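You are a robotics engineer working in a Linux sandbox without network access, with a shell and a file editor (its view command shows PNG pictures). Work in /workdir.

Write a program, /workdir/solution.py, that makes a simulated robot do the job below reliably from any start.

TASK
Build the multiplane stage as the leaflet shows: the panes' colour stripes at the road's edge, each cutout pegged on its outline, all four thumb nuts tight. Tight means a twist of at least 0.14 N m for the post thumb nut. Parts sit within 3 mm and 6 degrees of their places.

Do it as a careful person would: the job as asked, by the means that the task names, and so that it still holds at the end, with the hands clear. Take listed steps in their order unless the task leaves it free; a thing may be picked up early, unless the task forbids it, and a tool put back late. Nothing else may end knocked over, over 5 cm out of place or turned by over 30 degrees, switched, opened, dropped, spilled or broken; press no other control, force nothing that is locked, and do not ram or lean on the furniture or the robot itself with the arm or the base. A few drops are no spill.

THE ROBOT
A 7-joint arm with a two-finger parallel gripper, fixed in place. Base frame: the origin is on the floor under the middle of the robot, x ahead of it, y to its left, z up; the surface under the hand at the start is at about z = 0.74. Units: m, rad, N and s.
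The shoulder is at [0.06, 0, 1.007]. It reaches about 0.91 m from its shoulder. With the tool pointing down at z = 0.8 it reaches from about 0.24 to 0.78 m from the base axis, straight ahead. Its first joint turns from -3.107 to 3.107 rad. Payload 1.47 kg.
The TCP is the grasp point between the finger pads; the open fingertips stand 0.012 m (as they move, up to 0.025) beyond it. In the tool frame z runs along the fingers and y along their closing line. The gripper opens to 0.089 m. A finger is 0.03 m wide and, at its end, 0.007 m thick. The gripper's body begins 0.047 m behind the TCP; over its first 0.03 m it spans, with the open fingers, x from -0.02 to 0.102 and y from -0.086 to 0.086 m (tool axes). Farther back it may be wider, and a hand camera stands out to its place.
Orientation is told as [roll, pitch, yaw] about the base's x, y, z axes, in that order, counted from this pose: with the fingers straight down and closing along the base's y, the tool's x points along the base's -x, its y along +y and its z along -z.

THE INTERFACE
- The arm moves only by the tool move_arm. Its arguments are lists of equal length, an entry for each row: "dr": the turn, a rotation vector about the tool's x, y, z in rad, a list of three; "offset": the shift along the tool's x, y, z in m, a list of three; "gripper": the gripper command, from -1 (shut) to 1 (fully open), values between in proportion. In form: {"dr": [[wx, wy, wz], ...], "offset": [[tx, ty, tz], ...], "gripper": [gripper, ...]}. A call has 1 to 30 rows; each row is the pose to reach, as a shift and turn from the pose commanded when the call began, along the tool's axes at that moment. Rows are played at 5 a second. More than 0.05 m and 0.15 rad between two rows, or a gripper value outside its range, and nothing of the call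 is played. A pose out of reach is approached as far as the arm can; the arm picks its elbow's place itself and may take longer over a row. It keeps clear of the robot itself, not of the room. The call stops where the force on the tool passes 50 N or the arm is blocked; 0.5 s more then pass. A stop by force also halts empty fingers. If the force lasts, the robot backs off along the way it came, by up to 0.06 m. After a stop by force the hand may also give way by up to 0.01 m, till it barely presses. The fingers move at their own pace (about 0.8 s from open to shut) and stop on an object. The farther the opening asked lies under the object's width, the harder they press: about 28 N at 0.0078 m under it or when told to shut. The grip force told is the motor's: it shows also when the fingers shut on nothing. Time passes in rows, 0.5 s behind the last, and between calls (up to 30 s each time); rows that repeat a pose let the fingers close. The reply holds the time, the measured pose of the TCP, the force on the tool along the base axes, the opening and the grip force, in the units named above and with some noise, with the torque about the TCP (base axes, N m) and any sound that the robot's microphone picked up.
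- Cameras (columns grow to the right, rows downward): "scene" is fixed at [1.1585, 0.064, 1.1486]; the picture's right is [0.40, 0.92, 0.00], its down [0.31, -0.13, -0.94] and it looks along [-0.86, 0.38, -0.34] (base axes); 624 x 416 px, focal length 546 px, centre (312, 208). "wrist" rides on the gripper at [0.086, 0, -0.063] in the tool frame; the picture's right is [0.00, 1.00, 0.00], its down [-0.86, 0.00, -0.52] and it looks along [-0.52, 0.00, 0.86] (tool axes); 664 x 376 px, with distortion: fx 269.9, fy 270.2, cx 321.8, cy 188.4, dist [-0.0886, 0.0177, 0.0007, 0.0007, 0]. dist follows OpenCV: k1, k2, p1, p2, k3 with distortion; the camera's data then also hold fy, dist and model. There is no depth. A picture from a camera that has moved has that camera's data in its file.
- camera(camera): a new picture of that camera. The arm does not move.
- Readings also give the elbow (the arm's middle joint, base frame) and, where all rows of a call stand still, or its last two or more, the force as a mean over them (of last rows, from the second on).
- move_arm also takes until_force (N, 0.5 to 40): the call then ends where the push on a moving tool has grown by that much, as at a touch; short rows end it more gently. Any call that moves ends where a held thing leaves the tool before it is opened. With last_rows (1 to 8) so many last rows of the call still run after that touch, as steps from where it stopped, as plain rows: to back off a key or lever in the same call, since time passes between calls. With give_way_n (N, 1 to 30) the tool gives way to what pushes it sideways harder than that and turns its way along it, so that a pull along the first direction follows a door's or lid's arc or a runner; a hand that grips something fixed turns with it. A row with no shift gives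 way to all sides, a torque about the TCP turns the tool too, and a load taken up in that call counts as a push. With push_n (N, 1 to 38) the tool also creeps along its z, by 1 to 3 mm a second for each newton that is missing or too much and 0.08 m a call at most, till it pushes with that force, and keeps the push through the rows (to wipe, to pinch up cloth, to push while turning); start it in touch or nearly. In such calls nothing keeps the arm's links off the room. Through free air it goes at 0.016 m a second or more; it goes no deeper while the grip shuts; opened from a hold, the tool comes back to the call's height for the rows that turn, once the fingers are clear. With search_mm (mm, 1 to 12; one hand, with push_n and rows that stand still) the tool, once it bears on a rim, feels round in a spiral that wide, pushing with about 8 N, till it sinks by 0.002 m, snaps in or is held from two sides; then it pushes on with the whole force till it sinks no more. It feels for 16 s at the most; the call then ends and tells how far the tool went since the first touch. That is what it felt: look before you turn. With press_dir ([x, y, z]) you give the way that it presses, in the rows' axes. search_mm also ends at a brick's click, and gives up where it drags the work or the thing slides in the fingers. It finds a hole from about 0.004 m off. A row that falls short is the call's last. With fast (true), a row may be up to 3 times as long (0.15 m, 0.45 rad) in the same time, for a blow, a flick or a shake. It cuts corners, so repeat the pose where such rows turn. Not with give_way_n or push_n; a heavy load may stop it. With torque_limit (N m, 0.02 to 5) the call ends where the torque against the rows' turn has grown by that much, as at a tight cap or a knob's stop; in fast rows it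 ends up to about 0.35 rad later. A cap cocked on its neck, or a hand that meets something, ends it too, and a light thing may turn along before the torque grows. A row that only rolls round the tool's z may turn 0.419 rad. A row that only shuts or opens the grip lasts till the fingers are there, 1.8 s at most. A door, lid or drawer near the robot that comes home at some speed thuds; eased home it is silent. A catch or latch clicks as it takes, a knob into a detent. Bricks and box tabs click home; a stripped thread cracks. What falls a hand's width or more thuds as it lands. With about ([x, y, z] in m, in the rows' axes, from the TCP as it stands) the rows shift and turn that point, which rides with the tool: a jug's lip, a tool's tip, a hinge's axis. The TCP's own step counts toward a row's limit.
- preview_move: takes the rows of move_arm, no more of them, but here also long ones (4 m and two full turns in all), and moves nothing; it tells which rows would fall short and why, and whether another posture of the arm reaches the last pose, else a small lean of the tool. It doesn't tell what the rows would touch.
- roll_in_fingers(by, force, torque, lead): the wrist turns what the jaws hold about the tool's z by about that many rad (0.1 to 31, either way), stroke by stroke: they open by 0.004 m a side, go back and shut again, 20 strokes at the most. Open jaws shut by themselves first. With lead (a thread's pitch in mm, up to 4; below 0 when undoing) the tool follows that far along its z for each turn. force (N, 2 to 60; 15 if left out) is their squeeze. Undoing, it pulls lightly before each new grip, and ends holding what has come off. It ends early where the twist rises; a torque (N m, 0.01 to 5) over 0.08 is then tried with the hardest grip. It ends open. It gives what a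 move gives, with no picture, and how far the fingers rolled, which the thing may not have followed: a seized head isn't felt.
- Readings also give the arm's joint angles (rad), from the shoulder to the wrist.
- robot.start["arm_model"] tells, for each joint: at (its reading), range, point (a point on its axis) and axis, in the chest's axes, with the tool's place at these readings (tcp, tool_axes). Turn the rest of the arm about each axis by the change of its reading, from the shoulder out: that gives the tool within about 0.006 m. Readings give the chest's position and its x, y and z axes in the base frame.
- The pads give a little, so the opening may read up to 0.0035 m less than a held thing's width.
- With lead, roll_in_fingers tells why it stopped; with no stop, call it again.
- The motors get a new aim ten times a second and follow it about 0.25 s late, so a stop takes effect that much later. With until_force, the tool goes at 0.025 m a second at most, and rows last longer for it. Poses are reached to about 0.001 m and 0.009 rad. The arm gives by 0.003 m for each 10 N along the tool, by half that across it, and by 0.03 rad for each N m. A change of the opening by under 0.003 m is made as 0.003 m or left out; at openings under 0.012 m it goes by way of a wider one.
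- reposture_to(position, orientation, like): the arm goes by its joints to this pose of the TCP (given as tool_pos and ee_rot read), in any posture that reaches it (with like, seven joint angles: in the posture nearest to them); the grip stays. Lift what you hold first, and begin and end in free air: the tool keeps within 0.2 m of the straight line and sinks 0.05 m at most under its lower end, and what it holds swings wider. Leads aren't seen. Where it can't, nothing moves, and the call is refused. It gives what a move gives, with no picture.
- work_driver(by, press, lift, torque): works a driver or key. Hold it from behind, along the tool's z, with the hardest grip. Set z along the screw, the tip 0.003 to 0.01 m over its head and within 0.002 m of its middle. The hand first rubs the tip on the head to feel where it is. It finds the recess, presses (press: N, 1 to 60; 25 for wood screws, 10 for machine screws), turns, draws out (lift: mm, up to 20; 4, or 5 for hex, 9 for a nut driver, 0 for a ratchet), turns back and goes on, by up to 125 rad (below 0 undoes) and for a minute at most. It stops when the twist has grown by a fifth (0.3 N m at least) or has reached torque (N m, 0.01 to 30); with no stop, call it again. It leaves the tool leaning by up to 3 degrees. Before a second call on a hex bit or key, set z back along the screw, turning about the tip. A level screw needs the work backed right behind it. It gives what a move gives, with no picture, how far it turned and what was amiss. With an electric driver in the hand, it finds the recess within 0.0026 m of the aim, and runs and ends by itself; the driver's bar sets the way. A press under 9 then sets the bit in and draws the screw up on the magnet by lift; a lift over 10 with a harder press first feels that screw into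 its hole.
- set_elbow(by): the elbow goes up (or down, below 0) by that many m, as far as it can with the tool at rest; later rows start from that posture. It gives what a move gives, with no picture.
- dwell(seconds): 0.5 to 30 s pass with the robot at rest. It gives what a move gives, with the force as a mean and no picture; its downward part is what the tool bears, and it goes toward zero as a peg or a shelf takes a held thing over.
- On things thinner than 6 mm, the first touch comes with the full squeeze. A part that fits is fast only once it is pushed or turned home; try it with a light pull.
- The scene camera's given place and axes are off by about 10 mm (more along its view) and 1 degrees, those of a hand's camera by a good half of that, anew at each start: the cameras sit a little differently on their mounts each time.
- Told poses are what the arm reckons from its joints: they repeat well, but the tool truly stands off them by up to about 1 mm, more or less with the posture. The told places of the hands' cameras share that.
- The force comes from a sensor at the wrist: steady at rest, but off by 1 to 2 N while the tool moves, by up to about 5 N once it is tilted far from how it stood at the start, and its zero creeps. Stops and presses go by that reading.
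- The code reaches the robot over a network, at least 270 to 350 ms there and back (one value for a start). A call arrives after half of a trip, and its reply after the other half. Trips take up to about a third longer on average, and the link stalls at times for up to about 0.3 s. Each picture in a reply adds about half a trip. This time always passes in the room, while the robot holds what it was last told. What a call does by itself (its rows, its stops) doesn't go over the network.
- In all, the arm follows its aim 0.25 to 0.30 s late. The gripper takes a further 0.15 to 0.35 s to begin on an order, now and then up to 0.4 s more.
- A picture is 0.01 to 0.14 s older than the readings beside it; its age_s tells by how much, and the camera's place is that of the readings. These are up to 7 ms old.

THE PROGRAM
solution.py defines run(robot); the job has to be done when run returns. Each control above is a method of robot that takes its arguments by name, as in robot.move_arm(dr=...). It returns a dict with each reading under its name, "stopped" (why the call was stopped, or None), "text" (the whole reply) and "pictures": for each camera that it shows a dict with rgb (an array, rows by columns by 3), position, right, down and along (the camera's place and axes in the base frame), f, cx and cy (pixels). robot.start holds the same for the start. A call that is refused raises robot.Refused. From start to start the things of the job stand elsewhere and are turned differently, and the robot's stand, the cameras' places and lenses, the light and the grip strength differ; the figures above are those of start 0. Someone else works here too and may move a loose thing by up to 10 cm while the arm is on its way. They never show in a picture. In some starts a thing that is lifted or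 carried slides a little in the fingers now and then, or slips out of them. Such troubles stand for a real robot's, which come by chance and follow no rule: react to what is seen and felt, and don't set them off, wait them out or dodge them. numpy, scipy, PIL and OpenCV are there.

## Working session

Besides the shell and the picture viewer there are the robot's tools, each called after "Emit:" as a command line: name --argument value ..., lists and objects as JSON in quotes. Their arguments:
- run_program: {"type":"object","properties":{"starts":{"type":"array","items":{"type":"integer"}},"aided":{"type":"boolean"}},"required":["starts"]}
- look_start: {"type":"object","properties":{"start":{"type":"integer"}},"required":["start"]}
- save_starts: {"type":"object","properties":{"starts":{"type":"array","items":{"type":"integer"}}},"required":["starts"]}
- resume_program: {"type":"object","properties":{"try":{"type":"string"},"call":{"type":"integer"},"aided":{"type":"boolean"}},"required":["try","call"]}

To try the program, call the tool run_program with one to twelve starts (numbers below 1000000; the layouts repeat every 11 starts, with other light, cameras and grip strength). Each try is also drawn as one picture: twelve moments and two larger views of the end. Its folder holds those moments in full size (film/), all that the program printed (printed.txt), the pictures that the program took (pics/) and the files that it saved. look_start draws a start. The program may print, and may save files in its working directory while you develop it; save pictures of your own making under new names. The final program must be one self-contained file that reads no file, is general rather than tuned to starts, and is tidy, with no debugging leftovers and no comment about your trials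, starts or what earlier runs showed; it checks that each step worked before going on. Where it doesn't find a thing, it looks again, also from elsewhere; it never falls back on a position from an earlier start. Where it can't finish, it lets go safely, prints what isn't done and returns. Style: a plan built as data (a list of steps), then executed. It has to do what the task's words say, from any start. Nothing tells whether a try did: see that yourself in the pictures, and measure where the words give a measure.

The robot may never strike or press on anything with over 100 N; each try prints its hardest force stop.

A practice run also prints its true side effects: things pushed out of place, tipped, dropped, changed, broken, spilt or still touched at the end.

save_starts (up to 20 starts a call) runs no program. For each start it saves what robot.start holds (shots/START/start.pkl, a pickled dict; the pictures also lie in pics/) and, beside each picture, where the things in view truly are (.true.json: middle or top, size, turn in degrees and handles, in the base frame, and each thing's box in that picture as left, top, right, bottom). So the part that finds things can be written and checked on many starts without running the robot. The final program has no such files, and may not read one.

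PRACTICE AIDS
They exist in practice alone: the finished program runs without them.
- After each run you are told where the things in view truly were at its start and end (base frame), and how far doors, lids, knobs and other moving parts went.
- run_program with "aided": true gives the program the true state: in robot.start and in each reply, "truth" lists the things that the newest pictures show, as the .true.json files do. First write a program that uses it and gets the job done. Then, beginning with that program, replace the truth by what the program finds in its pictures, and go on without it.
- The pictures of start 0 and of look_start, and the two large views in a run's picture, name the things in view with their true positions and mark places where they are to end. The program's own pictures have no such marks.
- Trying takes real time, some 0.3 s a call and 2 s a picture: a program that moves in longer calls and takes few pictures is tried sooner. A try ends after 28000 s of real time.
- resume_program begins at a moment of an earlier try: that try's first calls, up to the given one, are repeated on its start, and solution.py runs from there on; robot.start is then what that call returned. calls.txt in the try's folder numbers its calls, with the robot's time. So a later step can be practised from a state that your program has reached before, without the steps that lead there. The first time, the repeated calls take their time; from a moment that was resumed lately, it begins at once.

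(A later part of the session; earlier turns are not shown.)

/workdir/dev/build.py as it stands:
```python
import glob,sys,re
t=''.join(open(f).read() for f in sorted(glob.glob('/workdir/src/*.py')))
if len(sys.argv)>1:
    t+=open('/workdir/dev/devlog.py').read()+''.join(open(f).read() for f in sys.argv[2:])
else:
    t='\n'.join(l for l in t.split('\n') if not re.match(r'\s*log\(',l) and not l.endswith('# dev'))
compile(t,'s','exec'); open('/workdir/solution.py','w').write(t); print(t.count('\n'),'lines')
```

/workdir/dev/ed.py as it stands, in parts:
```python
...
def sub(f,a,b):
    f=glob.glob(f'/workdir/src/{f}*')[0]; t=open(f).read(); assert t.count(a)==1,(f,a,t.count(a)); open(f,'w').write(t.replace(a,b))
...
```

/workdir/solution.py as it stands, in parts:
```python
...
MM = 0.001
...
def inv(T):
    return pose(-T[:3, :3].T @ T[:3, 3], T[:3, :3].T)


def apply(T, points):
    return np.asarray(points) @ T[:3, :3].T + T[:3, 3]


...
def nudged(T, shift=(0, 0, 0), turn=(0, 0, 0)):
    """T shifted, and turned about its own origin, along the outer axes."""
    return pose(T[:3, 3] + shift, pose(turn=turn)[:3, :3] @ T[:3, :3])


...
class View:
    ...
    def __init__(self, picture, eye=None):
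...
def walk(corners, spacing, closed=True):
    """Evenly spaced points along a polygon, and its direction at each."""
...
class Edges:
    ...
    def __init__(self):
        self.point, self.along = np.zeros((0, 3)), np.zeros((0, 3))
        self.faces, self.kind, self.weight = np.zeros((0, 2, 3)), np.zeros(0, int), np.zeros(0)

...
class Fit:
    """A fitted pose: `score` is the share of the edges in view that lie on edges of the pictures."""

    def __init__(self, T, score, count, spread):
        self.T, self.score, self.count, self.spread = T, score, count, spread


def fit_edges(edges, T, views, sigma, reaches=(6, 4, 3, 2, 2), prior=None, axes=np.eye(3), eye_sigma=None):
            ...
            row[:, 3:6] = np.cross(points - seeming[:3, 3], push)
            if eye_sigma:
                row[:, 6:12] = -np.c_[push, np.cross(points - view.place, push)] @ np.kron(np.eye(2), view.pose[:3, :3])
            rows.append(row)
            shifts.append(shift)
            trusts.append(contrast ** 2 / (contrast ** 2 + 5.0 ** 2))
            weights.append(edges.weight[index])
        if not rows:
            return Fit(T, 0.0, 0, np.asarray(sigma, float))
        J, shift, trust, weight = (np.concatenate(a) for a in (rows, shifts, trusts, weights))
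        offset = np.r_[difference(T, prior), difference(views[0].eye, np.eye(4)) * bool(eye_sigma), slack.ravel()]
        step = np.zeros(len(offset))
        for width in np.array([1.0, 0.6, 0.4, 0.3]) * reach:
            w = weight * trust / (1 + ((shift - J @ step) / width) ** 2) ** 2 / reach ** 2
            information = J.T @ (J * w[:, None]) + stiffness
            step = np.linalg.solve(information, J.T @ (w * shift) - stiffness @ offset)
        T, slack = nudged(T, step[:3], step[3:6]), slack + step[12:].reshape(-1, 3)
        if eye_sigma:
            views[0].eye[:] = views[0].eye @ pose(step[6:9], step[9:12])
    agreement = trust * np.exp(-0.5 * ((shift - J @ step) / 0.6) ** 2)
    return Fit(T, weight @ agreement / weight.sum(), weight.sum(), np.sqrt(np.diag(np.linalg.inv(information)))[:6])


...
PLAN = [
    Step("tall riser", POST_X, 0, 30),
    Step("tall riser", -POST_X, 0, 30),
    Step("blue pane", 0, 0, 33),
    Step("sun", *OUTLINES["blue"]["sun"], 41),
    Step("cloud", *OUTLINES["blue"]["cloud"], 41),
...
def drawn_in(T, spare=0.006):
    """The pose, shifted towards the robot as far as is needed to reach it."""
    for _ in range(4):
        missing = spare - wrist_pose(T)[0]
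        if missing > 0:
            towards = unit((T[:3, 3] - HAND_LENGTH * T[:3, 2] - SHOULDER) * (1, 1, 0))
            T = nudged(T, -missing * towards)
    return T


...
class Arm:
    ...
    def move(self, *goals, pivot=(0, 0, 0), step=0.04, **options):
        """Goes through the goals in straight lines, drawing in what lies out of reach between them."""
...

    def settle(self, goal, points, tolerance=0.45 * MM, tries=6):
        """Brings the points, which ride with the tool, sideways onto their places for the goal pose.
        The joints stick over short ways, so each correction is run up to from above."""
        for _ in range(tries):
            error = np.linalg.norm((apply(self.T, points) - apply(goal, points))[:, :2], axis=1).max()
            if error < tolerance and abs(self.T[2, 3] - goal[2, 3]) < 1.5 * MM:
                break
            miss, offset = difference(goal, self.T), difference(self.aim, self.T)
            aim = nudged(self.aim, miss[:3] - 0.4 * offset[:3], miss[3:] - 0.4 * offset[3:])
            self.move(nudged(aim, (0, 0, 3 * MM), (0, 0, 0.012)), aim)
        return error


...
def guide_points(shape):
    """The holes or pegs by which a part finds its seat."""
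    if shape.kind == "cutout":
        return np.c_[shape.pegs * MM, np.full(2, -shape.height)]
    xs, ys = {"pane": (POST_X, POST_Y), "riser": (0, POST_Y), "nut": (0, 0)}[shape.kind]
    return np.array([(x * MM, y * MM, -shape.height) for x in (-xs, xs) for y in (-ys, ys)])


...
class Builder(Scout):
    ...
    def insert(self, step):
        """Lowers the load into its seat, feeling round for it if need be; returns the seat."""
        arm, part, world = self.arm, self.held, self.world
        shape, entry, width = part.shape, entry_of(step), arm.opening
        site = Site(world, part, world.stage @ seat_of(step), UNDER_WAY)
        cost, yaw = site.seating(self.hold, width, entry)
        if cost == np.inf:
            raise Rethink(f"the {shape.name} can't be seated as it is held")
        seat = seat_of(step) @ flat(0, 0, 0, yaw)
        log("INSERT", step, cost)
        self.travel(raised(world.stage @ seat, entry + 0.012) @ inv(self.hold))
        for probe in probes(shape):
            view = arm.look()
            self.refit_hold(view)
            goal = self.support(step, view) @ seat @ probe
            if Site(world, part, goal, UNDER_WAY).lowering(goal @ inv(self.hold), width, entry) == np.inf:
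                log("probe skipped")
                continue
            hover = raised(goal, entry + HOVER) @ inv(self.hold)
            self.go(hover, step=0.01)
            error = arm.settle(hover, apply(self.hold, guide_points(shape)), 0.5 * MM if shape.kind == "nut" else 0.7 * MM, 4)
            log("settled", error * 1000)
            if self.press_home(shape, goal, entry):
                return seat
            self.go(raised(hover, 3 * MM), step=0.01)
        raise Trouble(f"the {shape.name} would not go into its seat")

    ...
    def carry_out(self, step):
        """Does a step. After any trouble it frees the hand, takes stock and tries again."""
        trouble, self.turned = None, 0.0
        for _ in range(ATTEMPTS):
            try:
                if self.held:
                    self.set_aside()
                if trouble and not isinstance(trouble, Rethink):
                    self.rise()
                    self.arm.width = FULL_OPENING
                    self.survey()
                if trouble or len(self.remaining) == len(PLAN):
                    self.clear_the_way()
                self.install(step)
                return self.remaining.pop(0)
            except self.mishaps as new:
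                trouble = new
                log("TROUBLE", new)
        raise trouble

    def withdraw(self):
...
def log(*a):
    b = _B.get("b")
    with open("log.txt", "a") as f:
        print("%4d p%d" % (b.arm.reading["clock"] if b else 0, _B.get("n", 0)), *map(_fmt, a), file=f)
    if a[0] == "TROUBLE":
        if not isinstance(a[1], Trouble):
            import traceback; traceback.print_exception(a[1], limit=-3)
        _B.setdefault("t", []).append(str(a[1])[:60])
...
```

```bash
cd /workdir; ls src; head -30 src/20_shapes.py; cat src/25_search.py src/27_judge.py
```

```text
10_core.py
20_shapes.py
22_plan.py
25_search.py
27_judge.py
30_arm.py
40_world.py
50_grips.py
60_scout.py
70_build.py


# ---------------------------------------------------------------- the kit (mm)
# A part's frame lies in the middle of its upper face; the stage's y points from the road to the sky.

TABLE_Z = 0.740
MAT_THICKNESS, PLATE_THICKNESS, PANE_THICKNESS = 9.0, 10.0, 3.0
MAT_Z = TABLE_Z + MAT_THICKNESS * MM
POST_X, POST_Y, POST_HEIGHT = 74.0, 48.0, 88.0
CUTOUT_THICKNESS, PEG_LENGTH = 8.0, 6.0
GRIP_X, GRIP_WIDTH, GRIP_LENGTH, GRIP_HEIGHT = 97.0, 12.0, 34.0, 13.0
NUT_RADIUS, NUT_HEIGHT, BOSS_RADIUS = 10.15, 13.0, 6.4


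def inside(corners, spacing, margin=0.0):
    """A grid of points within a polygon, at least `margin` from its rim."""
    corners = np.asarray(corners, np.float32)
    axes = [np.arange(-(size // spacing) / 2, (size // spacing) / 2 + 0.1) * spacing + middle for size, middle
            in zip(np.ptp(corners, axis=0) - 2 * margin, (corners.min(0) + corners.max(0)) / 2)]
    return np.array([(x, y) for x in axes[0] for y in axes[1]
                     if cv2.pointPolygonTest(corners, (float(x), float(y)), True) >= margin - 1e-3])


def scattered(corners, count):
    """So many points, spread over a polygon and clear of its rim."""
    area = cv2.contourArea(np.asarray(corners, np.float32))
    points = inside(corners, np.sqrt(area / count) / 3, margin=min(2.5, np.ptp(corners, axis=0).min() / 2.2))
    chosen = [points[0]]
    while len(chosen) < count:
        chosen.append(points[np.linalg.norm(points[:, None] - chosen, axis=2).min(1).argmax()])


# ---------------------------------------------------------------- searching pictures

PALETTE = {
    "sky": [(185, 218, 238), (215, 235, 248)], "hill": [(179, 201, 154)], "road": [(156, 155, 156)],
    "mat": [(97, 127, 110)], "hole": [(20, 14, 6), (48, 42, 34)],
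    "wood": [(223, 186, 139), (248, 212, 152)], "brown": [(144, 107, 84)], "black": [(62, 61, 61), (98, 96, 96)],
    "yellow": [(245, 215, 62), (200, 170, 38), (240, 232, 128)],
    "white": [(241, 241, 236)], "green": [(92, 154, 96), (56, 118, 52)], "red": [(195, 69, 64), (160, 42, 40)],
    "orange": [(237, 145, 71), (205, 112, 36)], "cream": [(236, 226, 204)], "blue": [(62, 108, 178), (100, 135, 180)],
    "purple": [(132, 90, 171)], "brass": [(125, 100, 38), (198, 160, 68), (240, 222, 125), (245, 243, 210)],
    "ochre": [(125, 100, 38), (160, 120, 30), (198, 160, 68), (215, 175, 70)]}
CELL, LEVEL, DIRECTIONS = 3 * MM, 6 * MM, 8


def likeness(rgb, colour):
    """How well pixels match a colour, from 0 to 1; hue counts for more than brightness."""
    logs = np.log(np.maximum(rgb, 0) + 20)
    best = 0
    for sample in np.log(np.array(PALETTE[colour], np.float32) + 20):
        offset = logs - sample
        brightness = offset.mean(-1)
        hue = ((offset - brightness[..., None]) ** 2).sum(-1) / (0.075 + 0.13 * np.linalg.norm(sample - sample.mean())) ** 2
        best = np.maximum(best, np.exp(-0.5 * (hue + (brightness / 0.27) ** 2)))
    return best


class Chart:
    """A level rectangle about a frame, each place as the most upright view shows it. Its layers
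    tell where there is each colour, each direction of edge, and a dark pit."""

    def __init__(self, views, frame, size):
        x, y = ((np.arange(round(side / CELL)) + 0.5) * CELL - side / 2 for side in size)
        self.points = apply(frame, np.stack(np.broadcast_arrays(x[None], y[:, None], 0.0), -1))
        picture, upright = np.zeros((3 * len(y), 3 * len(x), 3), np.float32), np.zeros((len(y), len(x)))
        for view in views:
            pixels = view.project(self.points)
            sight = view.place - self.points
            merit = view.shows(self.points, pixels, margin=6) * sight[..., 2] ** 2 / (sight ** 2).sum(-1) ** 1.25
            better = np.kron(merit > upright, np.ones((3, 3), bool))
            picture[better] = view.sample(cv2.resize(pixels, None, fx=3, fy=3))[better]
            upright = np.maximum(upright, merit)
        picture = cv2.GaussianBlur(picture, (0, 0), 0.6)
        self.colours, self.shown = picture[1::3, 1::3].copy(), upright > 0
        roots = np.sqrt(np.maximum(picture, 0))
        dx, dy = (cv2.Sobel(roots, cv2.CV_32F, *order) / 8 for order in ((1, 0), (0, 1)))
        cosine, sine, power = (dx * dx - dy * dy).mean(2), 2 * (dx * dy).mean(2), (dx * dx + dy * dy).mean(2)
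        grey, ring = roots.mean(2), cv2.circle(np.zeros((13, 13), np.uint8), (6, 6), 6, 1)
        depth = cv2.dilate(np.maximum(cv2.erode(grey, ring) - grey, 0), np.ones((5, 5)))[1::3, 1::3]
        self.layers = {"pit": (255 * self.shown * depth / (depth + 1)).astype(np.uint16)}
        for k in range(DIRECTIONS):
            angle = 2 * np.pi * k / DIRECTIONS
            across = np.maximum(-(cosine * np.cos(angle) + sine * np.sin(angle)) / (power + 1e-9), 0)
            response = (across ** 2 * power / (power + 0.22 ** 2)).astype(np.float32)
            self.layers[k] = (255 * self.shown * cv2.dilate(response, np.ones((4, 4)))[1::3, 1::3]).astype(np.uint16)

    def layer(self, key):
        if key not in self.layers:
            self.layers[key] = (255 * self.shown * likeness(self.colours, key)).astype(np.uint16)
        return self.layers[key]


class Search:
    """Looks for shapes in some views, within a rectangle about a frame."""

    def __init__(self, views, frame, size):
        self.views, self.frame, self.size, self.charts = views, frame, size, {}

    def chart(self, z):
        level = round(z / LEVEL)
        if level not in self.charts:
            self.charts[level] = Chart(self.views, flat(*self.frame[:2, 3], level * LEVEL, yaw_of(self.frame)), self.size)
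        return self.charts[level]

    def mean(self, points, keys, z, yaw, border):
        """For each place of a template, the mean of the layers under its points."""
        rows, columns = np.array(self.chart(z + points[0, 2]).shown.shape) - 2 * border
        total = np.zeros((rows, columns), np.uint16)
        cells = np.rint(apply(flat(0, 0, 0, yaw), points)[:, :2] / CELL).astype(int) + border
        for (i, j), height, key in zip(cells.tolist(), points[:, 2].tolist(), keys):
            total += self.chart(z + height).layer(key)[j:j + rows, i:i + columns]
        return total * np.float32(1 / (255 * len(points)))

    def find(self, shape, down, ground, count):
        """The likeliest places of a shape that lies on this ground with this of its directions down, as (score, pose)."""
        lying, edges = shape.lying(down), shape.edges
        along, upward = edges.along @ lying[:3, :3].T, (edges.faces @ -down).max(1)
        upper = np.flatnonzero(np.where(edges.kind == CONTOUR, np.abs(upward) < 0.2, upward > 0.5) & (np.abs(along[:, 2]) < 0.7))
        upper = upper[::int(np.ceil(len(upper) / 70))]
        points, along = apply(lying, edges.point[upper]), along[upper]
        spots, colours = shape.upper_spots(lying)
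        holes = spots[colours == "hole"]
        radius = np.linalg.norm(np.vstack([points, spots])[:, :2], axis=1).max()
        border = int(radius / CELL) + 2
        folds = shape.folds if abs(down[2]) > 0.99 else 1
        span = 2 * np.pi / folds if folds else 0
        best, best_yaw = 0, 0
        for yaw in np.linspace(0, span, int(span * radius / (1.3 * CELL)) + 1, endpoint=False):
            directions = np.rint((np.arctan2(along[:, 1], along[:, 0]) + yaw) * DIRECTIONS / np.pi).astype(int) % DIRECTIONS
            score = self.mean(points, directions.tolist(), ground, yaw, border) * self.mean(spots, colours.tolist(), ground, yaw, border)
            if len(holes):
                score *= 0.5 + self.mean(holes, ["pit"] * len(holes), ground, yaw, border)
            best_yaw, best = np.where(score > best, yaw, best_yaw), np.maximum(score, best)
        peaks = np.argwhere((best == ndimage.maximum_filter(best, 7)) & (best > 0.04))
        peaks = sorted(map(tuple, peaks), key=lambda peak: -best[peak])[:count]
        places = self.chart(ground + points[0, 2]).points[border:, border:]
        return [(best[peak], flat(*places[peak][:2], ground, best_yaw[peak] + yaw_of(self.frame)) @ lying) for peak in peaks]


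# ---------------------------------------------------------------- judging what is seen

CLEAR, DOUBTFUL, FAINT = 0.55, 0.36, 0.2
FALLEN = 0.75


def best_views(views, point, count):
    """Those of the views that show the point best."""
    views = [view for view in views if view.shows(point[None])[0]]
    return sorted(views, key=lambda view: np.linalg.norm((view.place - point) * (1, 1, 0.6)))[:count]


def colour_match(shape, T, views):
    """How well the shape's spots have their colours at this pose, from 0 to 1."""
    (points, colours), matches = shape.upper_spots(T), []
    for view in views if len(points) else []:
        pixels = view.project(points)
        rgb, shown = view.sample(pixels[None])[0], view.shows(points, pixels)
        matches += [likeness(rgb[shown & (colours == colour)], colour) for colour in set(colours)]
    matches = np.concatenate(matches) if matches else []
    return np.mean(matches) if len(matches) > 3 else 0.0


def ochre_round(shape, T, views):
    """How much of what the views show round the shape is ochre, from 0 to 1."""
    shares = [0.0]
    for view in views:
        ring = shape.middle(T) + circle(0, 0, 1.6 * shape.radius, count=16) @ view.pose[:3, :2].T
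        pixels = view.project(ring)
        shares += list(likeness(view.sample(pixels[None])[0], "ochre")[view.shows(ring, pixels)])
    return np.mean(shares)


def marks_seen(shape, T, views):
    """How plainly the views show the marks that face them at this pose, from -1 to 1; 0 where none does."""
    play, evidence = MM * np.array([(0, 0, 0), (1, 0, 0), (-1, 0, 0), (0, 1, 0), (0, -1, 0)]), []
    for view, mark in itertools.product(views, shape.marks):
        middles = apply(T, mark.point + play)
        if unit(view.place - middles[0]) @ T[:3, :3] @ mark.normal > mark.cone and view.shows(middles[:1])[0]:
            beside = circle(0, 0, 6 * MM, count=8) @ view.pose[:3, :2].T if mark.beside is None else mark.beside @ T[:3, :3].T
            logs = np.log(view.sample(view.project(middles[:, None] + np.vstack([np.zeros(3), beside]))) + 20)
            contrast = np.linalg.norm(logs[:, 1:] - logs[:, :1], axis=2).min(1).max()
            evidence.append(contrast ** 2 / (contrast ** 2 + 0.14 ** 2))
    return 2 * np.mean(evidence) - 1 if evidence else 0.0


def sighting(shape, guess, views, sigma=(6 * MM,) * 3 + (0.25,) * 3, reaches=(7, 5, 4, 3, 2, 2)):
    """Fits a shape that lies near the guess; the fit's `merit` takes in its colours too. For a
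    riser it counts whether its holes show, and whether it lies on a face. The round yellow parts have
    to stand out from what is round them."""
    fit = fit_edges(shape.edges, guess, views, sigma, reaches)
    in_view = min(1.0, fit.count / (0.2 * shape.edges.weight.sum()))
    fit.merit = fit.score * np.sqrt(colour_match(shape, fit.T, views)) * in_view
    if shape.kind == "riser":
        fit.merit *= (1 + 0.2 * marks_seen(shape, fit.T, views)) * (1 if np.abs(fit.T[2, :3]).max() > np.cos(0.06) else 0.86)
    if shape.kind == "nut" or shape.hides_pegs:
        fit.merit *= np.clip(1.25 - 1.8 * ochre_round(shape, fit.T, views), 0, 1)
    return fit


def examine(shape, guess, views, tries):
    """The best fit of a shape about a guess. Till it is a clear one, it is shaken and fitted anew."""
    views, chance = best_views(views, guess[:3, 3], 3), np.random.default_rng(len(views))
    fits, turn = [sighting(shape, guess, views)], min(0.25, 6 * MM / shape.radius)
    for k in range(tries):
        fits = sorted(fits, key=lambda fit: -fit.merit)[:3]
        if fits[0].merit > CLEAR + 0.12 or fits[0].merit > CLEAR and k > tries / 4:
            break
        shaken = nudged(fits[k % len(fits)].T, chance.normal(0, 4 * MM, 3), chance.normal(0, turn, 3))
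        fits.append(sighting(shape, shaken, views))
    if shape.kind == "riser":
        T = max(fits, key=lambda fit: fit.merit).T
        upright = max(np.vstack([T[:3, :3].T, -T[:3, :3].T]), key=lambda axis: axis[2])
        fits.append(sighting(shape, nudged(T, turn=np.cross(upright, UP)), views, (4 * MM,) * 3 + (0.01, 0.01, 0.1)))
    return max(fits, key=lambda fit: fit.merit)


def overlaps(shape, T, parts):
    """Whether a shape at this pose would take up the room of any of the parts."""
    spots = shape.upper_spots(T)[0]
    return any(np.mean(cKDTree(apply(part.T, part.shape.spots)).query(spots)[0] < 6 * MM) > 0.4
               or shape.holds_within(apply(inv(T) @ part.T, part.shape.body), 3.3 * MM).sum() > 3 for part in parts
               if len(spots) and np.linalg.norm(part.T[:3, 3] - T[:3, 3]) < shape.radius + part.shape.radius)


def likely_places(search, shape, downs, grounds, count):
    places = [place for down in downs for ground in grounds for place in search.find(shape, down, ground, count)]
    return [T for _, T in sorted(places, key=lambda place: -place[0])]


def candidates(search, shape, downs, grounds, is_free):
    """Yields fits of a shape at free poses: the clear ones as they come, then the others, the best first."""
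    places, unclear = likely_places(search, shape, downs, grounds, 10), []
    for count, tries in ((50, 4), (12, 30)):
        for T in itertools.islice(filter(is_free, places), count):
            fit = examine(shape, T, search.views, tries)
            if fit.merit > CLEAR and is_free(fit.T):
                yield fit
            else:
                unclear.append(fit)
        places = [fit.T for fit in sorted(unclear, key=lambda fit: -fit.merit)]
    for fit in sorted(unclear, key=lambda fit: -fit.merit):
        if fit.merit > FAINT and is_free(fit.T):
            yield fit


def scrutinise(search, shape, guess, grounds, is_free):
    """The best fit, in any posture, of a shape that close views show about a guess."""
    def best(fits, count):
        fits = sorted((fit for fit in fits if is_free(fit.T)), key=lambda fit: -fit.merit * (1 + 0.25 * marks_seen(shape, fit.T, views)))
        return [fit for k, fit in enumerate(fits) if k == 0 or np.abs(difference(fit.T, fits[k - 1].T) / (2 * MM, 2 * MM, 2 * MM, 0.1, 0.1, 0.1)).max() > 1][:count]

    views = search.views
    places = [guess] + list(itertools.islice(filter(is_free, likely_places(search, shape, shape.downs, grounds, 2)), 30))
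    fits = best([sighting(shape, T, views) for T in places], 5)
    fits = best([examine(shape, fit.T, views, 20) for fit in fits], 2)
    fits = best(fits + [sighting(shape, fit.T @ twin, views) for fit in fits for twin in shape.twins], 1)
    return fits[0] if fits else None


def resting(shape, T):
    """A fitted pose without a tilt that is only noise. A riser is the same either way up, and
    round parts get the axis that they are tipped about as their x."""
    if shape.kind == "riser" and T[2, 2] < 0:
        T = T @ turned_over(shape.height / MM)
    if tilt_of(T) < (0.2 if shape.kind == "nut" else 0.04):
        return flat(*T[:3, 3], yaw_of(T))
    if shape.kind == "nut" and tilt_of(T) > np.pi - 0.2:
        return pose(T[:3, 3], (np.pi, 0, 0))
    if shape.kind == "nut" and abs(T[2, 2]) < 0.12:
        T = nudged(T, turn=np.cross(T[:3, 2], unit(T[:3, 2] * (1, 1, 0))))
    if (shape.hides_pegs or shape.kind == "nut") and 0.2 < tilt_of(T) < np.pi - 0.2:
        axis = np.cross(UP, T[:3, 2]) @ T[:3, :3]
        return T @ flat(0, 0, 0, wrap(2 * np.arctan2(axis[1], axis[0])) / 2)
    return T
```

```bash
cd /workdir; cat > src/00_head.py <<'EOF'
"""Builds the multiplane stage: risers, panes and cutouts layer by layer, and then the four thumb nuts.

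The job is the list PLAN. The hand's camera finds the stage and the parts by fitting their known shapes.
For each step a grip is chosen that suits both the place where the part lies and its seat; the part is
taken, seen in the fingers, lowered by touch, and seen in its seat. After any trouble the table is
looked over anew and the step is tried again."""

EOF
python dev/build.py; head -22 solution.py; cat > tmp/unused.py <<'EOF'
import ast,collections,re
s=open('/workdir/solution.py').read(); t=ast.parse(s)
words=collections.Counter(re.findall(r'[A-Za-z_]\w*',s))
for n in ast.walk(t):
    if isinstance(n,(ast.FunctionDef,ast.ClassDef)) and words[n.name]<2: print('unused def',n.name)
    if isinstance(n,ast.FunctionDef):
        st={x.id for x in ast.walk(n) if isinstance(x,ast.Name) and isinstance(x.ctx,ast.Store)}|{a.arg for a in n.args.args}
        ld={x.id for x in ast.walk(n) if isinstance(x,ast.Name) and isinstance(x.ctx,ast.Load)}
        if st-ld-{'_','self'}: print('unused local',n.name,st-ld-{'_','self'})
for n in t.body:
    if isinstance(n,(ast.Assign,)):
        for x in ast.walk(n):
            if isinstance(x,ast.Name) and isinstance(x.ctx,ast.Store) and words[x.id]<2: print('unused const',x.id)
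    if isinstance(n,(ast.Import,ast.ImportFrom)):
        for a in n.names:
            if words[a.asname or a.name]<2: print('unused import',a.name)
attrs=collections.Counter(x.attr for x in ast.walk(t) if isinstance(x,ast.Attribute) and isinstance(x.ctx,ast.Load))
for x in ast.walk(t):
    if isinstance(x,ast.Attribute) and isinstance(x.ctx,ast.Store) and not attrs[x.attr]: print('attr never read',x.attr)
import builtins
defined=set(dir(builtins))|{x.id for x in ast.walk(t) if isinstance(x,ast.Name) and isinstance(x.ctx,ast.Store)}|{n.name for n in ast.walk(t) if isinstance(n,(ast.FunctionDef,ast.ClassDef))}|{a.arg for a in ast.walk(t) if isinstance(a,ast.arg)}|{(a.asname or a.name) for n in ast.walk(t) if isinstance(n,(ast.Import,ast.ImportFrom)) for a in n.names}|{n.name for n in ast.walk(t) if isinstance(n,ast.ExceptHandler)}
print('undefined',{x.id for x in ast.walk(t) if isinstance(x,ast.Name)}-defined)
print(max(len(l) for l in s.split('\n')), sum(len(l)>140 for l in s.split('\n')))
EOF
python tmp/unused.py; grep -n "log(\|state(\|dev\b\|print(\|open(" solution.py
```

```text
2231 lines
"""Builds the multiplane stage: risers, panes and cutouts layer by layer, and then the four thumb nuts.

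The job is the list PLAN. The hand's camera finds the stage and the parts by fitting their known shapes.
For each step a grip is chosen that suits both the place where the part lies and its seat; the part is
taken, seen in the fingers, lowered by touch, and seen in its seat. After any trouble the table is
looked over anew and the step is tried again."""

import copy
import itertools
import re
from collections import Counter, deque, namedtuple
from contextlib import suppress
from functools import cache, cached_property

import cv2
import numpy as np
from scipy import ndimage
from scipy.spatial import ConvexHull, cKDTree
from scipy.spatial.transform import Rotation

MM = 0.001
DEG = np.pi / 180
unused local insert {'error'}
attr never read spread
undefined set()
164 9
633:    logs = np.log(np.maximum(rgb, 0) + 20)
635:    for sample in np.log(np.array(PALETTE[colour], np.float32) + 20):
765:            logs = np.log(view.sample(view.project(middles[:, None] + np.vstack([np.zeros(3), beside]))) + 20)
2219:            print(f"The hand could not be taken clear: {trouble}.")
2228:        print("The stage is built and its four nuts are tight.")
2230:        print(f"Stopped, because {trouble}. Not done: {', '.join(step.part for step in builder.remaining)}.")
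```

```bash
cd /workdir; sed -n 30,270p src/20_shapes.py; cat dev/devlog.py
```

```text
        chosen.append(points[np.linalg.norm(points[:, None] - chosen, axis=2).min(1).argmax()])
    return np.array(chosen)


def at_height(xy, z):
    return np.c_[xy, np.full(len(xy), z)] * MM


def shell(corners, foot, top, spacing=4.0):
    """Points over the surface of a prism."""
    rim = walk(corners, spacing)[0]
    levels = np.linspace(foot, top, int((top - foot) // (2 * spacing)) + 2)
    return np.vstack([at_height(inside(corners, spacing), z) for z in ([top, foot] if top - foot > 5 else [top])]
                     + [at_height(rim, z) for z in levels])


def patch(colour, corners, z, count, face=UP):
    """Spots of a colour on a level face, as (colour, point, normal)."""
    return [(colour, point, face) for point in at_height(scattered(corners, count), z)]


def coat(colour, corners, foot, top, spacing):
    """Spots of a colour on the sides and the underside of a prism."""
    xy, along = walk(corners, spacing)
    outward = np.cross(np.c_[along, np.zeros(len(xy))], UP)
    return list(zip(itertools.repeat(colour), at_height(xy, (foot + top) / 2), outward)) + patch(colour, corners, foot, 14, -UP)


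def slanted(tilts, azimuths=range(0, 360, 30)):
    """The directions of a part that point down when it is tilted so far towards these of its sides."""
    return [np.array([np.sin(t * DEG) * np.cos(a * DEG), np.sin(t * DEG) * np.sin(a * DEG), -np.cos(t * DEG)])
            for t in tilts for a in azimuths]


def priced(cost, downs):
    return [(cost, down) for down in downs]


def turned_over(thickness):
    return pose((0, 0, -thickness * MM), (0, np.pi, 0))


# A mark stands out from the points beside it, or else from all round it, for eyes within a cone about its normal.
Mark = namedtuple("Mark", "point normal cone beside", defaults=[None])
Handle = namedtuple("Handle", "point axis width cost")


class Grasp:
    """Fingers closing along `angle` on a width, about a point, with the tips `depth` under the top."""

    def __init__(self, x, y, z, angle, width, depth, cost=0.0):
        self.point, self.angle = np.array([x, y, z]) * MM, angle * DEG
        self.width, self.depth, self.cost = width * MM, depth * MM, cost

    def handle(self, z):
        return Handle(self.point + z * MM * UP, np.array([np.cos(self.angle), np.sin(self.angle), 0]), self.width, self.cost / 3)


class Shape:
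    """A kind of part: its edges, its body, its coloured spots, and its grasps from above. `folds`
    tells at how many yaws it looks the same, and `boxes` hold what can't be seen through.

    For a part that has fallen: it may lie with any of `downs` pointing down, of which `face_up`
    leave its face on top. Its `marks` tell a pose from its look-alike `twins`. Held by one of its
    `handles`, it can be turned and let go with one of the `rests` down, each at a cost."""

    def __init__(self, name, kind, height, edges, body, spots, grasps, folds=1):
        self.name, self.kind, self.height = name, kind, height * MM
        self.edges, self.body, self.grasps, self.folds = edges, body, grasps, folds
        self.spot_colours, self.spots, self.spot_normals = map(np.array, zip(*spots))
        self.radius = np.linalg.norm(body[:, :2], axis=1).max()
        self.hides_pegs = kind == "cutout" and folds > 1
        self.bounds = self.boxes = np.array([[body.min(0), body.max(0)]])
        self.hull = body[ConvexHull(body).vertices]
        self.face_up = self.downs = [-UP]
        self.marks, self.twins, self.handles, self.rests = [], [], [], []

    def middle(self, T):
        return apply(T, self.bounds[0].mean(0))

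    def holds_within(self, points, depth):
        """Which of the points, in the shape's frame, lie so deep inside its outline."""
        sides = ConvexHull(self.hull[:, :2]).equations
        return (np.abs(points[:, 2] + self.height / 2) < self.height / 2 - depth) & ((points[:, :2] @ sides[:, :2].T + sides[:, 2]).max(1) < -depth)

    def upper_spots(self, T):
        """The places and colours of the spots that look up at this pose."""
        upper = self.spot_normals @ T[2, :3] > 0.5
        return apply(T, self.spots[upper]), self.spot_colours[upper]

    def lying(self, down):
        """The pose in which the shape rests on the plane z = 0 with this of its directions down."""
        T = pose(turn=unit(np.cross(down, -UP) + (0, 1e-9, 0)) * np.arccos(np.clip(-down[2], -1, 1)))
        return raised(T, -apply(T, self.hull)[:, 2].min())


def base_shape():
    x = np.linspace(-63, 63, 43)
    edges = Edges().marking(np.c_[x, -13.85 + 4.1 * np.sin((x + 15.1) * 2 * np.pi / 101.4)], 0, closed=False)
    edges.marking([(-63, -25.4), (63, -25.4)], 0, closed=False, spacing=3)
    edges.marking([(65.1, -23), (65.1, 58.2), (-65.1, 58.2), (-65.1, -23)], 0, closed=False, spacing=3)
    for middle in np.arange(-2, 3) * 26.1 - 0.55:
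        edges.marking([(middle - 6, -47.3), (middle + 6, -47.3)], 0, BRIGHT_LINE, closed=False)
        for side in (-1, 1):
            end = middle + side * 7.3
            edges.marking([(end, -47.3 - side * 0.3), (end, -47.3 + side * 0.3)], 0, BRIGHT_INSIDE, closed=False)
    plate = rectangle(0, 0, 169.6, 119.6)
    edges.marking(plate, 0, spacing=4, weight=0.4)
    posts = [shell(circle(sx * POST_X, sy * POST_Y, 3, count=8), 0, POST_HEIGHT, 3) for sx in (-1, 1) for sy in (-1, 1)]
    spots = (patch("sky", rectangle(0, 28, 124, 54), 0, 16) + patch("hill", rectangle(0, -21, 124, 6), 0, 6)
             + patch("road", rectangle(0, -36, 124, 14), 0, 6) + patch("mat", rectangle(0, -74, 170, 12), 0, 6))
    return Shape("base", "base", PLATE_THICKNESS, edges, np.vstack(posts + [shell(plate, -PLATE_THICKNESS, 0)]), spots, [])


def riser_shape(name, colour, height):
    bar, holes = rectangle(0, 0, 18, 118), [(0, -POST_Y), (0, POST_Y)]
    edges, signs = Edges().prism(bar, -height, 0, spacing=3), np.c_[np.sign(bar), np.zeros(4)]
    edges.uprights(bar, np.arange(-height + 1.5, 0, 3), signs * (1, 0, 0), signs * (0, 1, 0), STEP, 0.5)
    spots = patch(colour, rectangle(0, 0, 16, 84), 0, 14) + coat(colour, bar, -height, 0, 6)
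    for hole in holes:
        edges.marking(circle(*hole, 3.8), 0, DARK_INSIDE, spacing=1.2)
        edges.marking(circle(*hole, 3.8)[::-1], -height, DARK_INSIDE, spacing=1.2, face=-UP)
        spots += patch("hole", circle(*hole, 3), 0, 2)
    grasps = [Grasp(0, y, 0, 0, 18, 13, abs(y) / 15) for y in (0, -12, 12, -24, 24, -36, 36, -48, 48)]
    shape = Shape(name, "riser", height, edges, shell(bar, -height, 0), spots, grasps, folds=2)
    shape.downs = [-UP] + slanted([90], [0, 90]) + slanted([25], [0, 90]) + slanted([65], [0])
    shape.marks = [Mark(point, face, 0.45) for z, face in ((-0.5, UP), (0.5 - height, -UP)) for point in at_height(holes, z)]
    middle = flat(0, 0, -height / 2 * MM)
    shape.twins = [middle @ pose(turn=(0, turn * DEG, 0)) @ inv(middle) for turn in (90, -90)]
    shape.handles = [Handle(np.array([0, y, -height / 2]) * MM, axis, width * MM, 0.0) for y in (0, -20, 20, -36, 36, -48, 48)
                     for axis, width in ((np.array([1.0, 0, 0]), 18), (UP, height))]
    shape.rests = priced(0, [UP, -UP]) + priced(5, slanted([90], [90, 270]))
    return shape


def cutout_shape(name, colour, outline, pegs, grasps, sides, face=None, prints=(), folds=1):
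    """`sides` are the directions of the sides on which it can stand, `face` holds its spots if it isn't all of its colour."""
    outline, pegs, height = np.asarray(outline, float), np.asarray(pegs, float), CUTOUT_THICKNESS + PEG_LENGTH
    edges = Edges().prism(outline, -CUTOUT_THICKNESS, 0, spacing=1.5, foot_weight=0.7)
    for corners, closed in prints:
        edges.marking(corners, 0, closed=closed, spacing=1.5)
    body = np.vstack([shell(outline, -CUTOUT_THICKNESS, 0, 3), at_height(pegs, -height), at_height(pegs, 3 - height)])
    spots = (face or patch(colour, outline, 0, 20)) + coat(colour, outline, -CUTOUT_THICKNESS, 0, 3)
    shape = Shape(name, "cutout", height, edges, body, spots,
                  [Grasp(x, y, 0, angle, width, 6, cost) for x, y, angle, width, cost in grasps], folds)
    shape.outline, shape.pegs = outline, pegs
    tipped = [slanted([np.arctan2(PEG_LENGTH, (side * (outline[:, 1] - pegs[0, 1])).max()) / DEG], [90 * side])[0] for side in (-1, 1)]
    shape.face_up = [-UP] + tipped
    shape.downs = shape.face_up + [UP] + slanted([90], sides) + slanted([50, 130], [0] if folds > 1 else range(0, 360, 90))
    shape.marks = ([Mark(point, -UP, 0.0) for point in at_height(pegs, PEG_LENGTH / 2 - height)]
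                   + [Mark(np.r_[np.mean(corners, axis=0), 0] * MM, UP, 0.6) for corners, closed in prints if closed])
    shape.twins = [turned_over(CUTOUT_THICKNESS)]
    shape.handles = [grasp.handle(-5.3) for grasp in shape.grasps]
    if shape.hides_pegs:
        shape.twins = [T @ flat(0, 0, 0, yaw * DEG) for T in shape.twins + [np.eye(4)] for yaw in range(0, 180, 15)]
        sides = range(0, 360, 15)
    else:
        rim, along = walk(outline, 12)
        shape.handles += [Handle(point, UP, CUTOUT_THICKNESS * MM, 1.0)
                          for point in at_height(rim + 4 * along[:, ::-1] * (-1, 1), -CUTOUT_THICKNESS / 2)]
    shape.rests = (priced(0, tipped) + priced(0.3, [-UP]) + priced(0.5, slanted([20])) + priced(1.2, slanted([40]))
                   + priced(2, slanted([55])) + priced(3, slanted([65]))
                   + sum((priced(cost, slanted([tilt], sides)) for cost, tilt in ((5, 78), (6, 90), (6.6, 98))), []))
    return shape


def pane_shape(name, colour, outlines):
    edges, body, spots = Edges(), [shell(rectangle(0, 0, 208, 120), -PANE_THICKNESS, 0)], []
    for side in (-1, 1):
        grip = rectangle(side * GRIP_X, 0, GRIP_WIDTH, GRIP_LENGTH)
        edges.prism(grip, 0, GRIP_HEIGHT, spacing=2.5, foot_weight=0.5)
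        body.append(shell(grip, 0, GRIP_HEIGHT))
        spots += patch(colour, grip, GRIP_HEIGHT, 8)
    stripe = rectangle(0, -56, 52, 3.6)
    edges.marking(stripe, 0, spacing=2.5)
    for shape, place in outlines:
        edges.marking(shape.outline + place, 0, BRIGHT_LINE, spacing=2.5)
    grasps = [Grasp(side * GRIP_X, 0, GRIP_HEIGHT, 0, GRIP_WIDTH, 11.5) for side in (-1, 1)]
    shape = Shape(name, "pane", PANE_THICKNESS, edges, np.vstack(body), spots + patch(colour, stripe, 0, 5), grasps)
    shape.boxes = np.array([[grip.min(0), grip.max(0)] for grip in body[1:]])
    return shape


def nut_shape():
    """A knurled wheel with a boss under it."""
    rim, boss, outward = circle(0, 0, NUT_RADIUS), circle(0, 0, BOSS_RADIUS, count=18), np.c_[circle(0, 0, 1, count=18), np.zeros(18)]
    edges = Edges().prism(circle(0, 0, 9.9), -10.4, -0.2, spacing=2, foot_weight=0.4)
    edges.marking(circle(0, 0, 3.1), 0, DARK_INSIDE, spacing=0.8)
    edges.marking(circle(0, 0, 3.1)[::-1], -NUT_HEIGHT, DARK_INSIDE, spacing=0.8, face=-UP)
    edges.uprights(9.9 * outward[:, :2], (-2, -5, -8), outward, outward, CONTOUR, 0.8)
    edges.add(np.c_[boss, np.full(18, -NUT_HEIGHT)], np.cross(UP, outward), *[unit(outward - 0.7 * UP)] * 2, STEP, 0.8)
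    spots = patch("brass", rim, 0, 12) + patch("hole", circle(0, 0, 2), 0, 2) + coat("brass", rim, -10, 0, 2)
    grasps = [Grasp(0, 0, 0, angle, 2 * NUT_RADIUS, 7) for angle in range(0, 180, 15)]
    body = np.vstack([shell(rim, -10, 0, 3), shell(boss, -NUT_HEIGHT, -10, 3)])
    shape = Shape("thumb nut", "nut", NUT_HEIGHT, edges, body, spots, grasps, folds=0)
    shape.downs = [-UP] + slanted([90], [90])
    shape.marks = [Mark((BOSS_RADIUS * out - 11.5 * UP) * MM, unit(out - UP), 0.9, np.array([2.2 * out + 1.5 * UP, -1.8 * out - 1.5 * UP]) * MM)
                   for out in outward]
    shape.twins = [turned_over(10), turned_over(NUT_HEIGHT)]
    shape.handles = [grasp.handle(-5) for grasp in grasps]
    shape.rests = priced(0, [-UP]) + sum((priced(cost, slanted([tilt], range(0, 360, 15)))
                                          for cost, tilt in ((1, 12), (2.5, 24), (6, 90), (6.2, 98), (6.8, 106))), [])
    return shape


def kit():
    disc, crown = circle(0, 0, 16), circle(0, 7, 17)
    tree = np.vstack([circle(0, 7, 17, -76.4, 256.4), [(-4, -24), (4, -24)]])
    cloud = np.vstack([circle(14, -3.5, 10, -90, 105, 14), circle(0, 0.9, 12.6, 34, 146, 10),
                       circle(-14, -3.5, 10, 75, 270, 14)])
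    house = [(-18, -23), (18, -23), (18, 5.7), (0, 23), (-18, 5.7)]
    house_prints = [(rectangle(side * 10.1, -2.3, 7.5, 7.7), True) for side in (-1, 1)] + [
        ([(3.8, -22), (3.8, -9.6), (-3.8, -9.6), (-3.8, -22)], False), ([(-16, 5.7), (16, 5.7)], False)]
    ramp = [(-23, -14), (23, -14), (23, 14), (13.1, 14), (-23, -8.9)]
    cat = [(-16.6, -24), (15.4, -24), (17.5, 4.5), (1.5, 24), (-17.5, 24)]
    shapes = [
        base_shape(), nut_shape(),
        riser_shape("tall riser", "wood", 30), riser_shape("medium riser", "brown", 24),
        riser_shape("low riser", "black", 18),
        cutout_shape("sun", "yellow", disc, [(-8, 0), (8, 0)], [(0, 0, angle, 32, 0) for angle in range(0, 180, 15)], [90], folds=2),
        cutout_shape("cloud", "white", cloud, [(-11, -3.5), (11, -3.5)], [(0, 0, 90, 27, 0), (0, -3.5, 0, 48, 2.5)], [-90, 62, 118]),
        cutout_shape("tree", "green", tree, [(-9, 7), (9, 7)],
                     [(0, 7, angle, 34, abs(angle) / 40) for angle in (0, -15, 15, -28, 28)] + [(0, 0, 90, 48, 1)],
                     [-26, -90, -154, 90], patch("green", crown, 0, 15) + patch("brown", rectangle(0, -17, 8, 14), 0, 5),
                     [(circle(0, 7, 17, 259, 281, 3), False)]),
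        cutout_shape("house", "red", house, [(-10, -6.5), (10, -6.5)], [(0, -6.5, 0, 36, 0), (0, 0, 90, 46, 1)],
                     [-90, 0, 46, 134, 180], patch("red", rectangle(0, -8.6, 36, 28.7), 0, 20), house_prints),
        cutout_shape("ramp", "orange", ramp, [(-11.7, -7), (11.7, -7)], [(15, 0, 90, 28, 0), (0, -11, 0, 46, 0.5)], [-90, 0, 122]),
        cutout_shape("cat", "cream", cat, [(-9.5, -10.5), (9, -10.5)], [(-3, 0, 90, 48, 0), (0.2, -3, 1, 34.6, 0.3)], [-90, -4, 39, 90, 181])]
    shapes = {shape.name: shape for shape in shapes}
    for colour, outlines in OUTLINES.items():
        name = f"{colour} pane"
        shapes[name] = pane_shape(name, colour, [(shapes[cutout], place) for cutout, place in outlines.items()])
    return shapes


OUTLINES = {"blue": {"sun": (36.0, 32.4), "cloud": (-29.7, 31.0)},
            "green": {"tree": (40.0, -0.4), "house": (-38.0, 3.7)},
            "purple": {"ramp": (31.0, -35.2), "cat": (-15.3, -18.2)}}
SHAPES = kit()


import pickle, time as _time
_B = {}
def _fmt(x):
    if isinstance(x, np.ndarray) and x.shape == (4, 4):
        return "<%.1f %.1f %.1f y%.1f t%.1f>" % (*(x[:3, 3] * 1000), yaw_of(x) / DEG, tilt_of(x) / DEG)
    if isinstance(x, np.ndarray):
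        return "[" + " ".join("%.1f" % v for v in x) + "]"
    if isinstance(x, Grip):
        w = x.way
        return 'g%d,%d/%d f%d l%d d%.0f' % (w[0].point[0] * 1000, w[0].point[1] * 1000, w[0].angle / DEG if hasattr(w[0], 'angle') else 999 if w[0].axis[2] else np.arctan2(w[0].axis[1], w[0].axis[0]) / DEG + 1000, w.flip, round(w[2] / DEG), w[3] * 1000) + (' gap7' if w.gap < .01 else '') + ''.join(
            ' %s%d' % (n, round(v)) for n, v in (('sh', w.shift * 1000), ('sk', w.skew / DEG), ('ro', w.roll / DEG), ('lev', w.level)) if v) + ('' if x.lift is UP else ' axial') + (' vin' if x.way_in @ x.tool[:3, 2] > -0.999 else '')
    if isinstance(x, (float, np.floating)):
        return "%.3g" % x
    if isinstance(x, Step):
        return "%s(%d,%d)" % x[:3]
    return str(x).replace("\n", " | ")
def log(*a):
    b = _B.get("b")
    with open("log.txt", "a") as f:
        print("%4d p%d" % (b.arm.reading["clock"] if b else 0, _B.get("n", 0)), *map(_fmt, a), file=f)
    if a[0] == "TROUBLE":
        if not isinstance(a[1], Trouble):
            import traceback; traceback.print_exception(a[1], limit=-3)
        _B.setdefault("t", []).append(str(a[1])[:60])
def dev_start(b):
    _B.update(b=b, n=1, meta=[])
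    look, robot = b.arm.look, b.arm.robot
    class R:
        def __getattr__(s, k): return getattr(robot, k)
        def camera(s, **k):
            r = robot.camera(**k); _B.setdefault("truth", []).append(r.get("truth")); pickle.dump(_B["truth"], open("truth.pkl", "wb")); return r
    b.arm.robot = R()
    def counted():
        v = look(); _B["n"] += 1; w = b.world
        _B["meta"].append(dict(n=_B["n"], clock=b.arm.reading["clock"], eye=b.arm.eye.copy(), gain=b.arm.gain, opening=b.arm.opening, stage=w.stage, held=b.held and b.held.shape.name, hold=b.hold,
                               parts=[(p.shape.name, p.T, p.seat) for p in w.parts]))
        pickle.dump(_B["meta"], open("meta.pkl", "wb"))
        return v
    b.arm.look = counted
def dev_end(b):
    print("t", round(b.arm.reading["clock"]), "cpu", round(_time.process_time()), "troubles", _B.get("t"))
def state(tag, arm, tips):
    r = arm.reading
    log("  ", tag, "q7", r["joint angles"][6], (apply(arm.T, (0, 0, tip_reach(0.0205))) - tips[:3, 3]) * 1000, "F", np.array(r["ft_force"]), "M", np.array(r["ft_torque"]) * 100, arm.opening * 1000, r["grasp_force"], r["stopped"])
```

```bash
cd /workdir/dev; cat ed.py; cat > e4.py <<'EOF'
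from ed import *
sub('70','''            error = arm.settle(hover, apply(self.hold, guide_points(shape)), 0.5 * MM if shape.kind == "nut" else 0.7 * MM, 4)
            log("settled", error * 1000)
''','''            arm.settle(hover, apply(self.hold, guide_points(shape)), 0.5 * MM if shape.kind == "nut" else 0.7 * MM)
''')
sub('30','def settle(self, goal, points, tolerance=0.45 * MM, tries=6):','def settle(self, goal, points, tolerance):')
sub('30','''        for _ in range(tries):
            error = np.linalg''','''        for _ in range(4):
            error = np.linalg''')
sub('30','''            self.move(nudged(aim, (0, 0, 3 * MM), (0, 0, 0.012)), aim)
        return error
''','''            self.move(nudged(aim, (0, 0, 3 * MM), (0, 0, 0.012)), aim)
''')
sub('10','''    def __init__(self, T, score, count, spread):
        self.T, self.score, self.count, self.spread = T, score, count, spread''','''    def __init__(self, T, score, count):
        self.T, self.score, self.count = T, score, count''')
sub('10','return Fit(T, 0.0, 0, np.asarray(sigma, float))','return Fit(T, 0.0, 0)')
sub('10','return Fit(T, weight @ agreement / weight.sum(), weight.sum(), np.sqrt(np.diag(np.linalg.inv(information)))[:6])','return Fit(T, weight @ agreement / weight.sum(), weight.sum())')
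sub('70','''                trouble = new
                log("TROUBLE", new)
''','''                trouble = new
                print(f"At the {step.part}: {trouble}.")
                log("TROUBLE", new)
''')
EOF
python e4.py; cd ..; grep -n "settle(" src/*; grep -n "Fit(" src/*; python dev/build.py; awk 'length>140{print NR": "$0}' solution.py
```

```text
import glob
def sub(f,a,b):
    f=glob.glob(f'/workdir/src/{f}*')[0]; t=open(f).read(); assert t.count(a)==1,(f,a,t.count(a)); open(f,'w').write(t.replace(a,b))
def cut(f,a,z,b):
    """replace from a up to (not including) z"""
    f=glob.glob(f'/workdir/src/{f}*')[0]; t=open(f).read(); assert t.count(a)==1,(f,a,t.count(a)); i=t.index(a); j=t.index(z,i+1) if z else len(t); open(f,'w').write(t[:i]+b+t[j:])
src/30_arm.py:254:    def settle(self, goal, points, tolerance):
src/70_build.py:233:            arm.settle(hover, apply(self.hold, guide_points(shape)), 0.5 * MM if shape.kind == "nut" else 0.7 * MM)
src/10_core.py:289:            return Fit(T, 0.0, 0)
src/10_core.py:301:    return Fit(T, weight @ agreement / weight.sum(), weight.sum())
2231 lines
421:         return (np.abs(points[:, 2] + self.height / 2) < self.height / 2 - depth) & ((points[:, :2] @ sides[:, :2].T + sides[:, 2]).max(1) < -depth)
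534:     shape.marks = [Mark((BOSS_RADIUS * out - 11.5 * UP) * MM, unit(out - UP), 0.9, np.array([2.2 * out + 1.5 * UP, -1.8 * out - 1.5 * UP]) * MM)
566:         cutout_shape("cat", "cream", cat, [(-9.5, -10.5), (9, -10.5)], [(-3, 0, 90, 48, 0), (0.2, -3, 1, 34.6, 0.3)], [-90, -4, 39, 90, 181])]
835:         return [fit for k, fit in enumerate(fits) if k == 0 or np.abs(difference(fit.T, fits[k - 1].T) / (2 * MM, 2 * MM, 2 * MM, 0.1, 0.1, 0.1)).max() > 1][:count]
1395:                 cost = handle.cost + 2 * slope + (lean / 50) ** 2 + 4.5 / depth + (shift / 11) ** 2 + grip.best_rest(shape, T, grip.holds[0])[0]
1428:         if spare < 3 * MM * self.margin or abs(twist) > 2.85 - 0.3 * self.margin or -tool[2, 2] < np.cos(STEEPEST) - 0.1 * (1 - self.margin):
1438:             return self.crowding(self.gap([nudged(tool, by * direction) for by in (0, 0.01, 0.025, STANDOFF)], grip.opening, self.everything))
1729:             return world.could_lie(shape, T, world.parts) and not overlaps(shape, T, [part for part in world.refuted if part.shape is shape])
1852:     return np.linalg.norm(error[:3]) < 2.7 * MM and tilt_of(T) < 4 * DEG and abs(wrap(folds * (yaw_of(T) - yaw_of(seat)))) <= folds * 5 * DEG
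```

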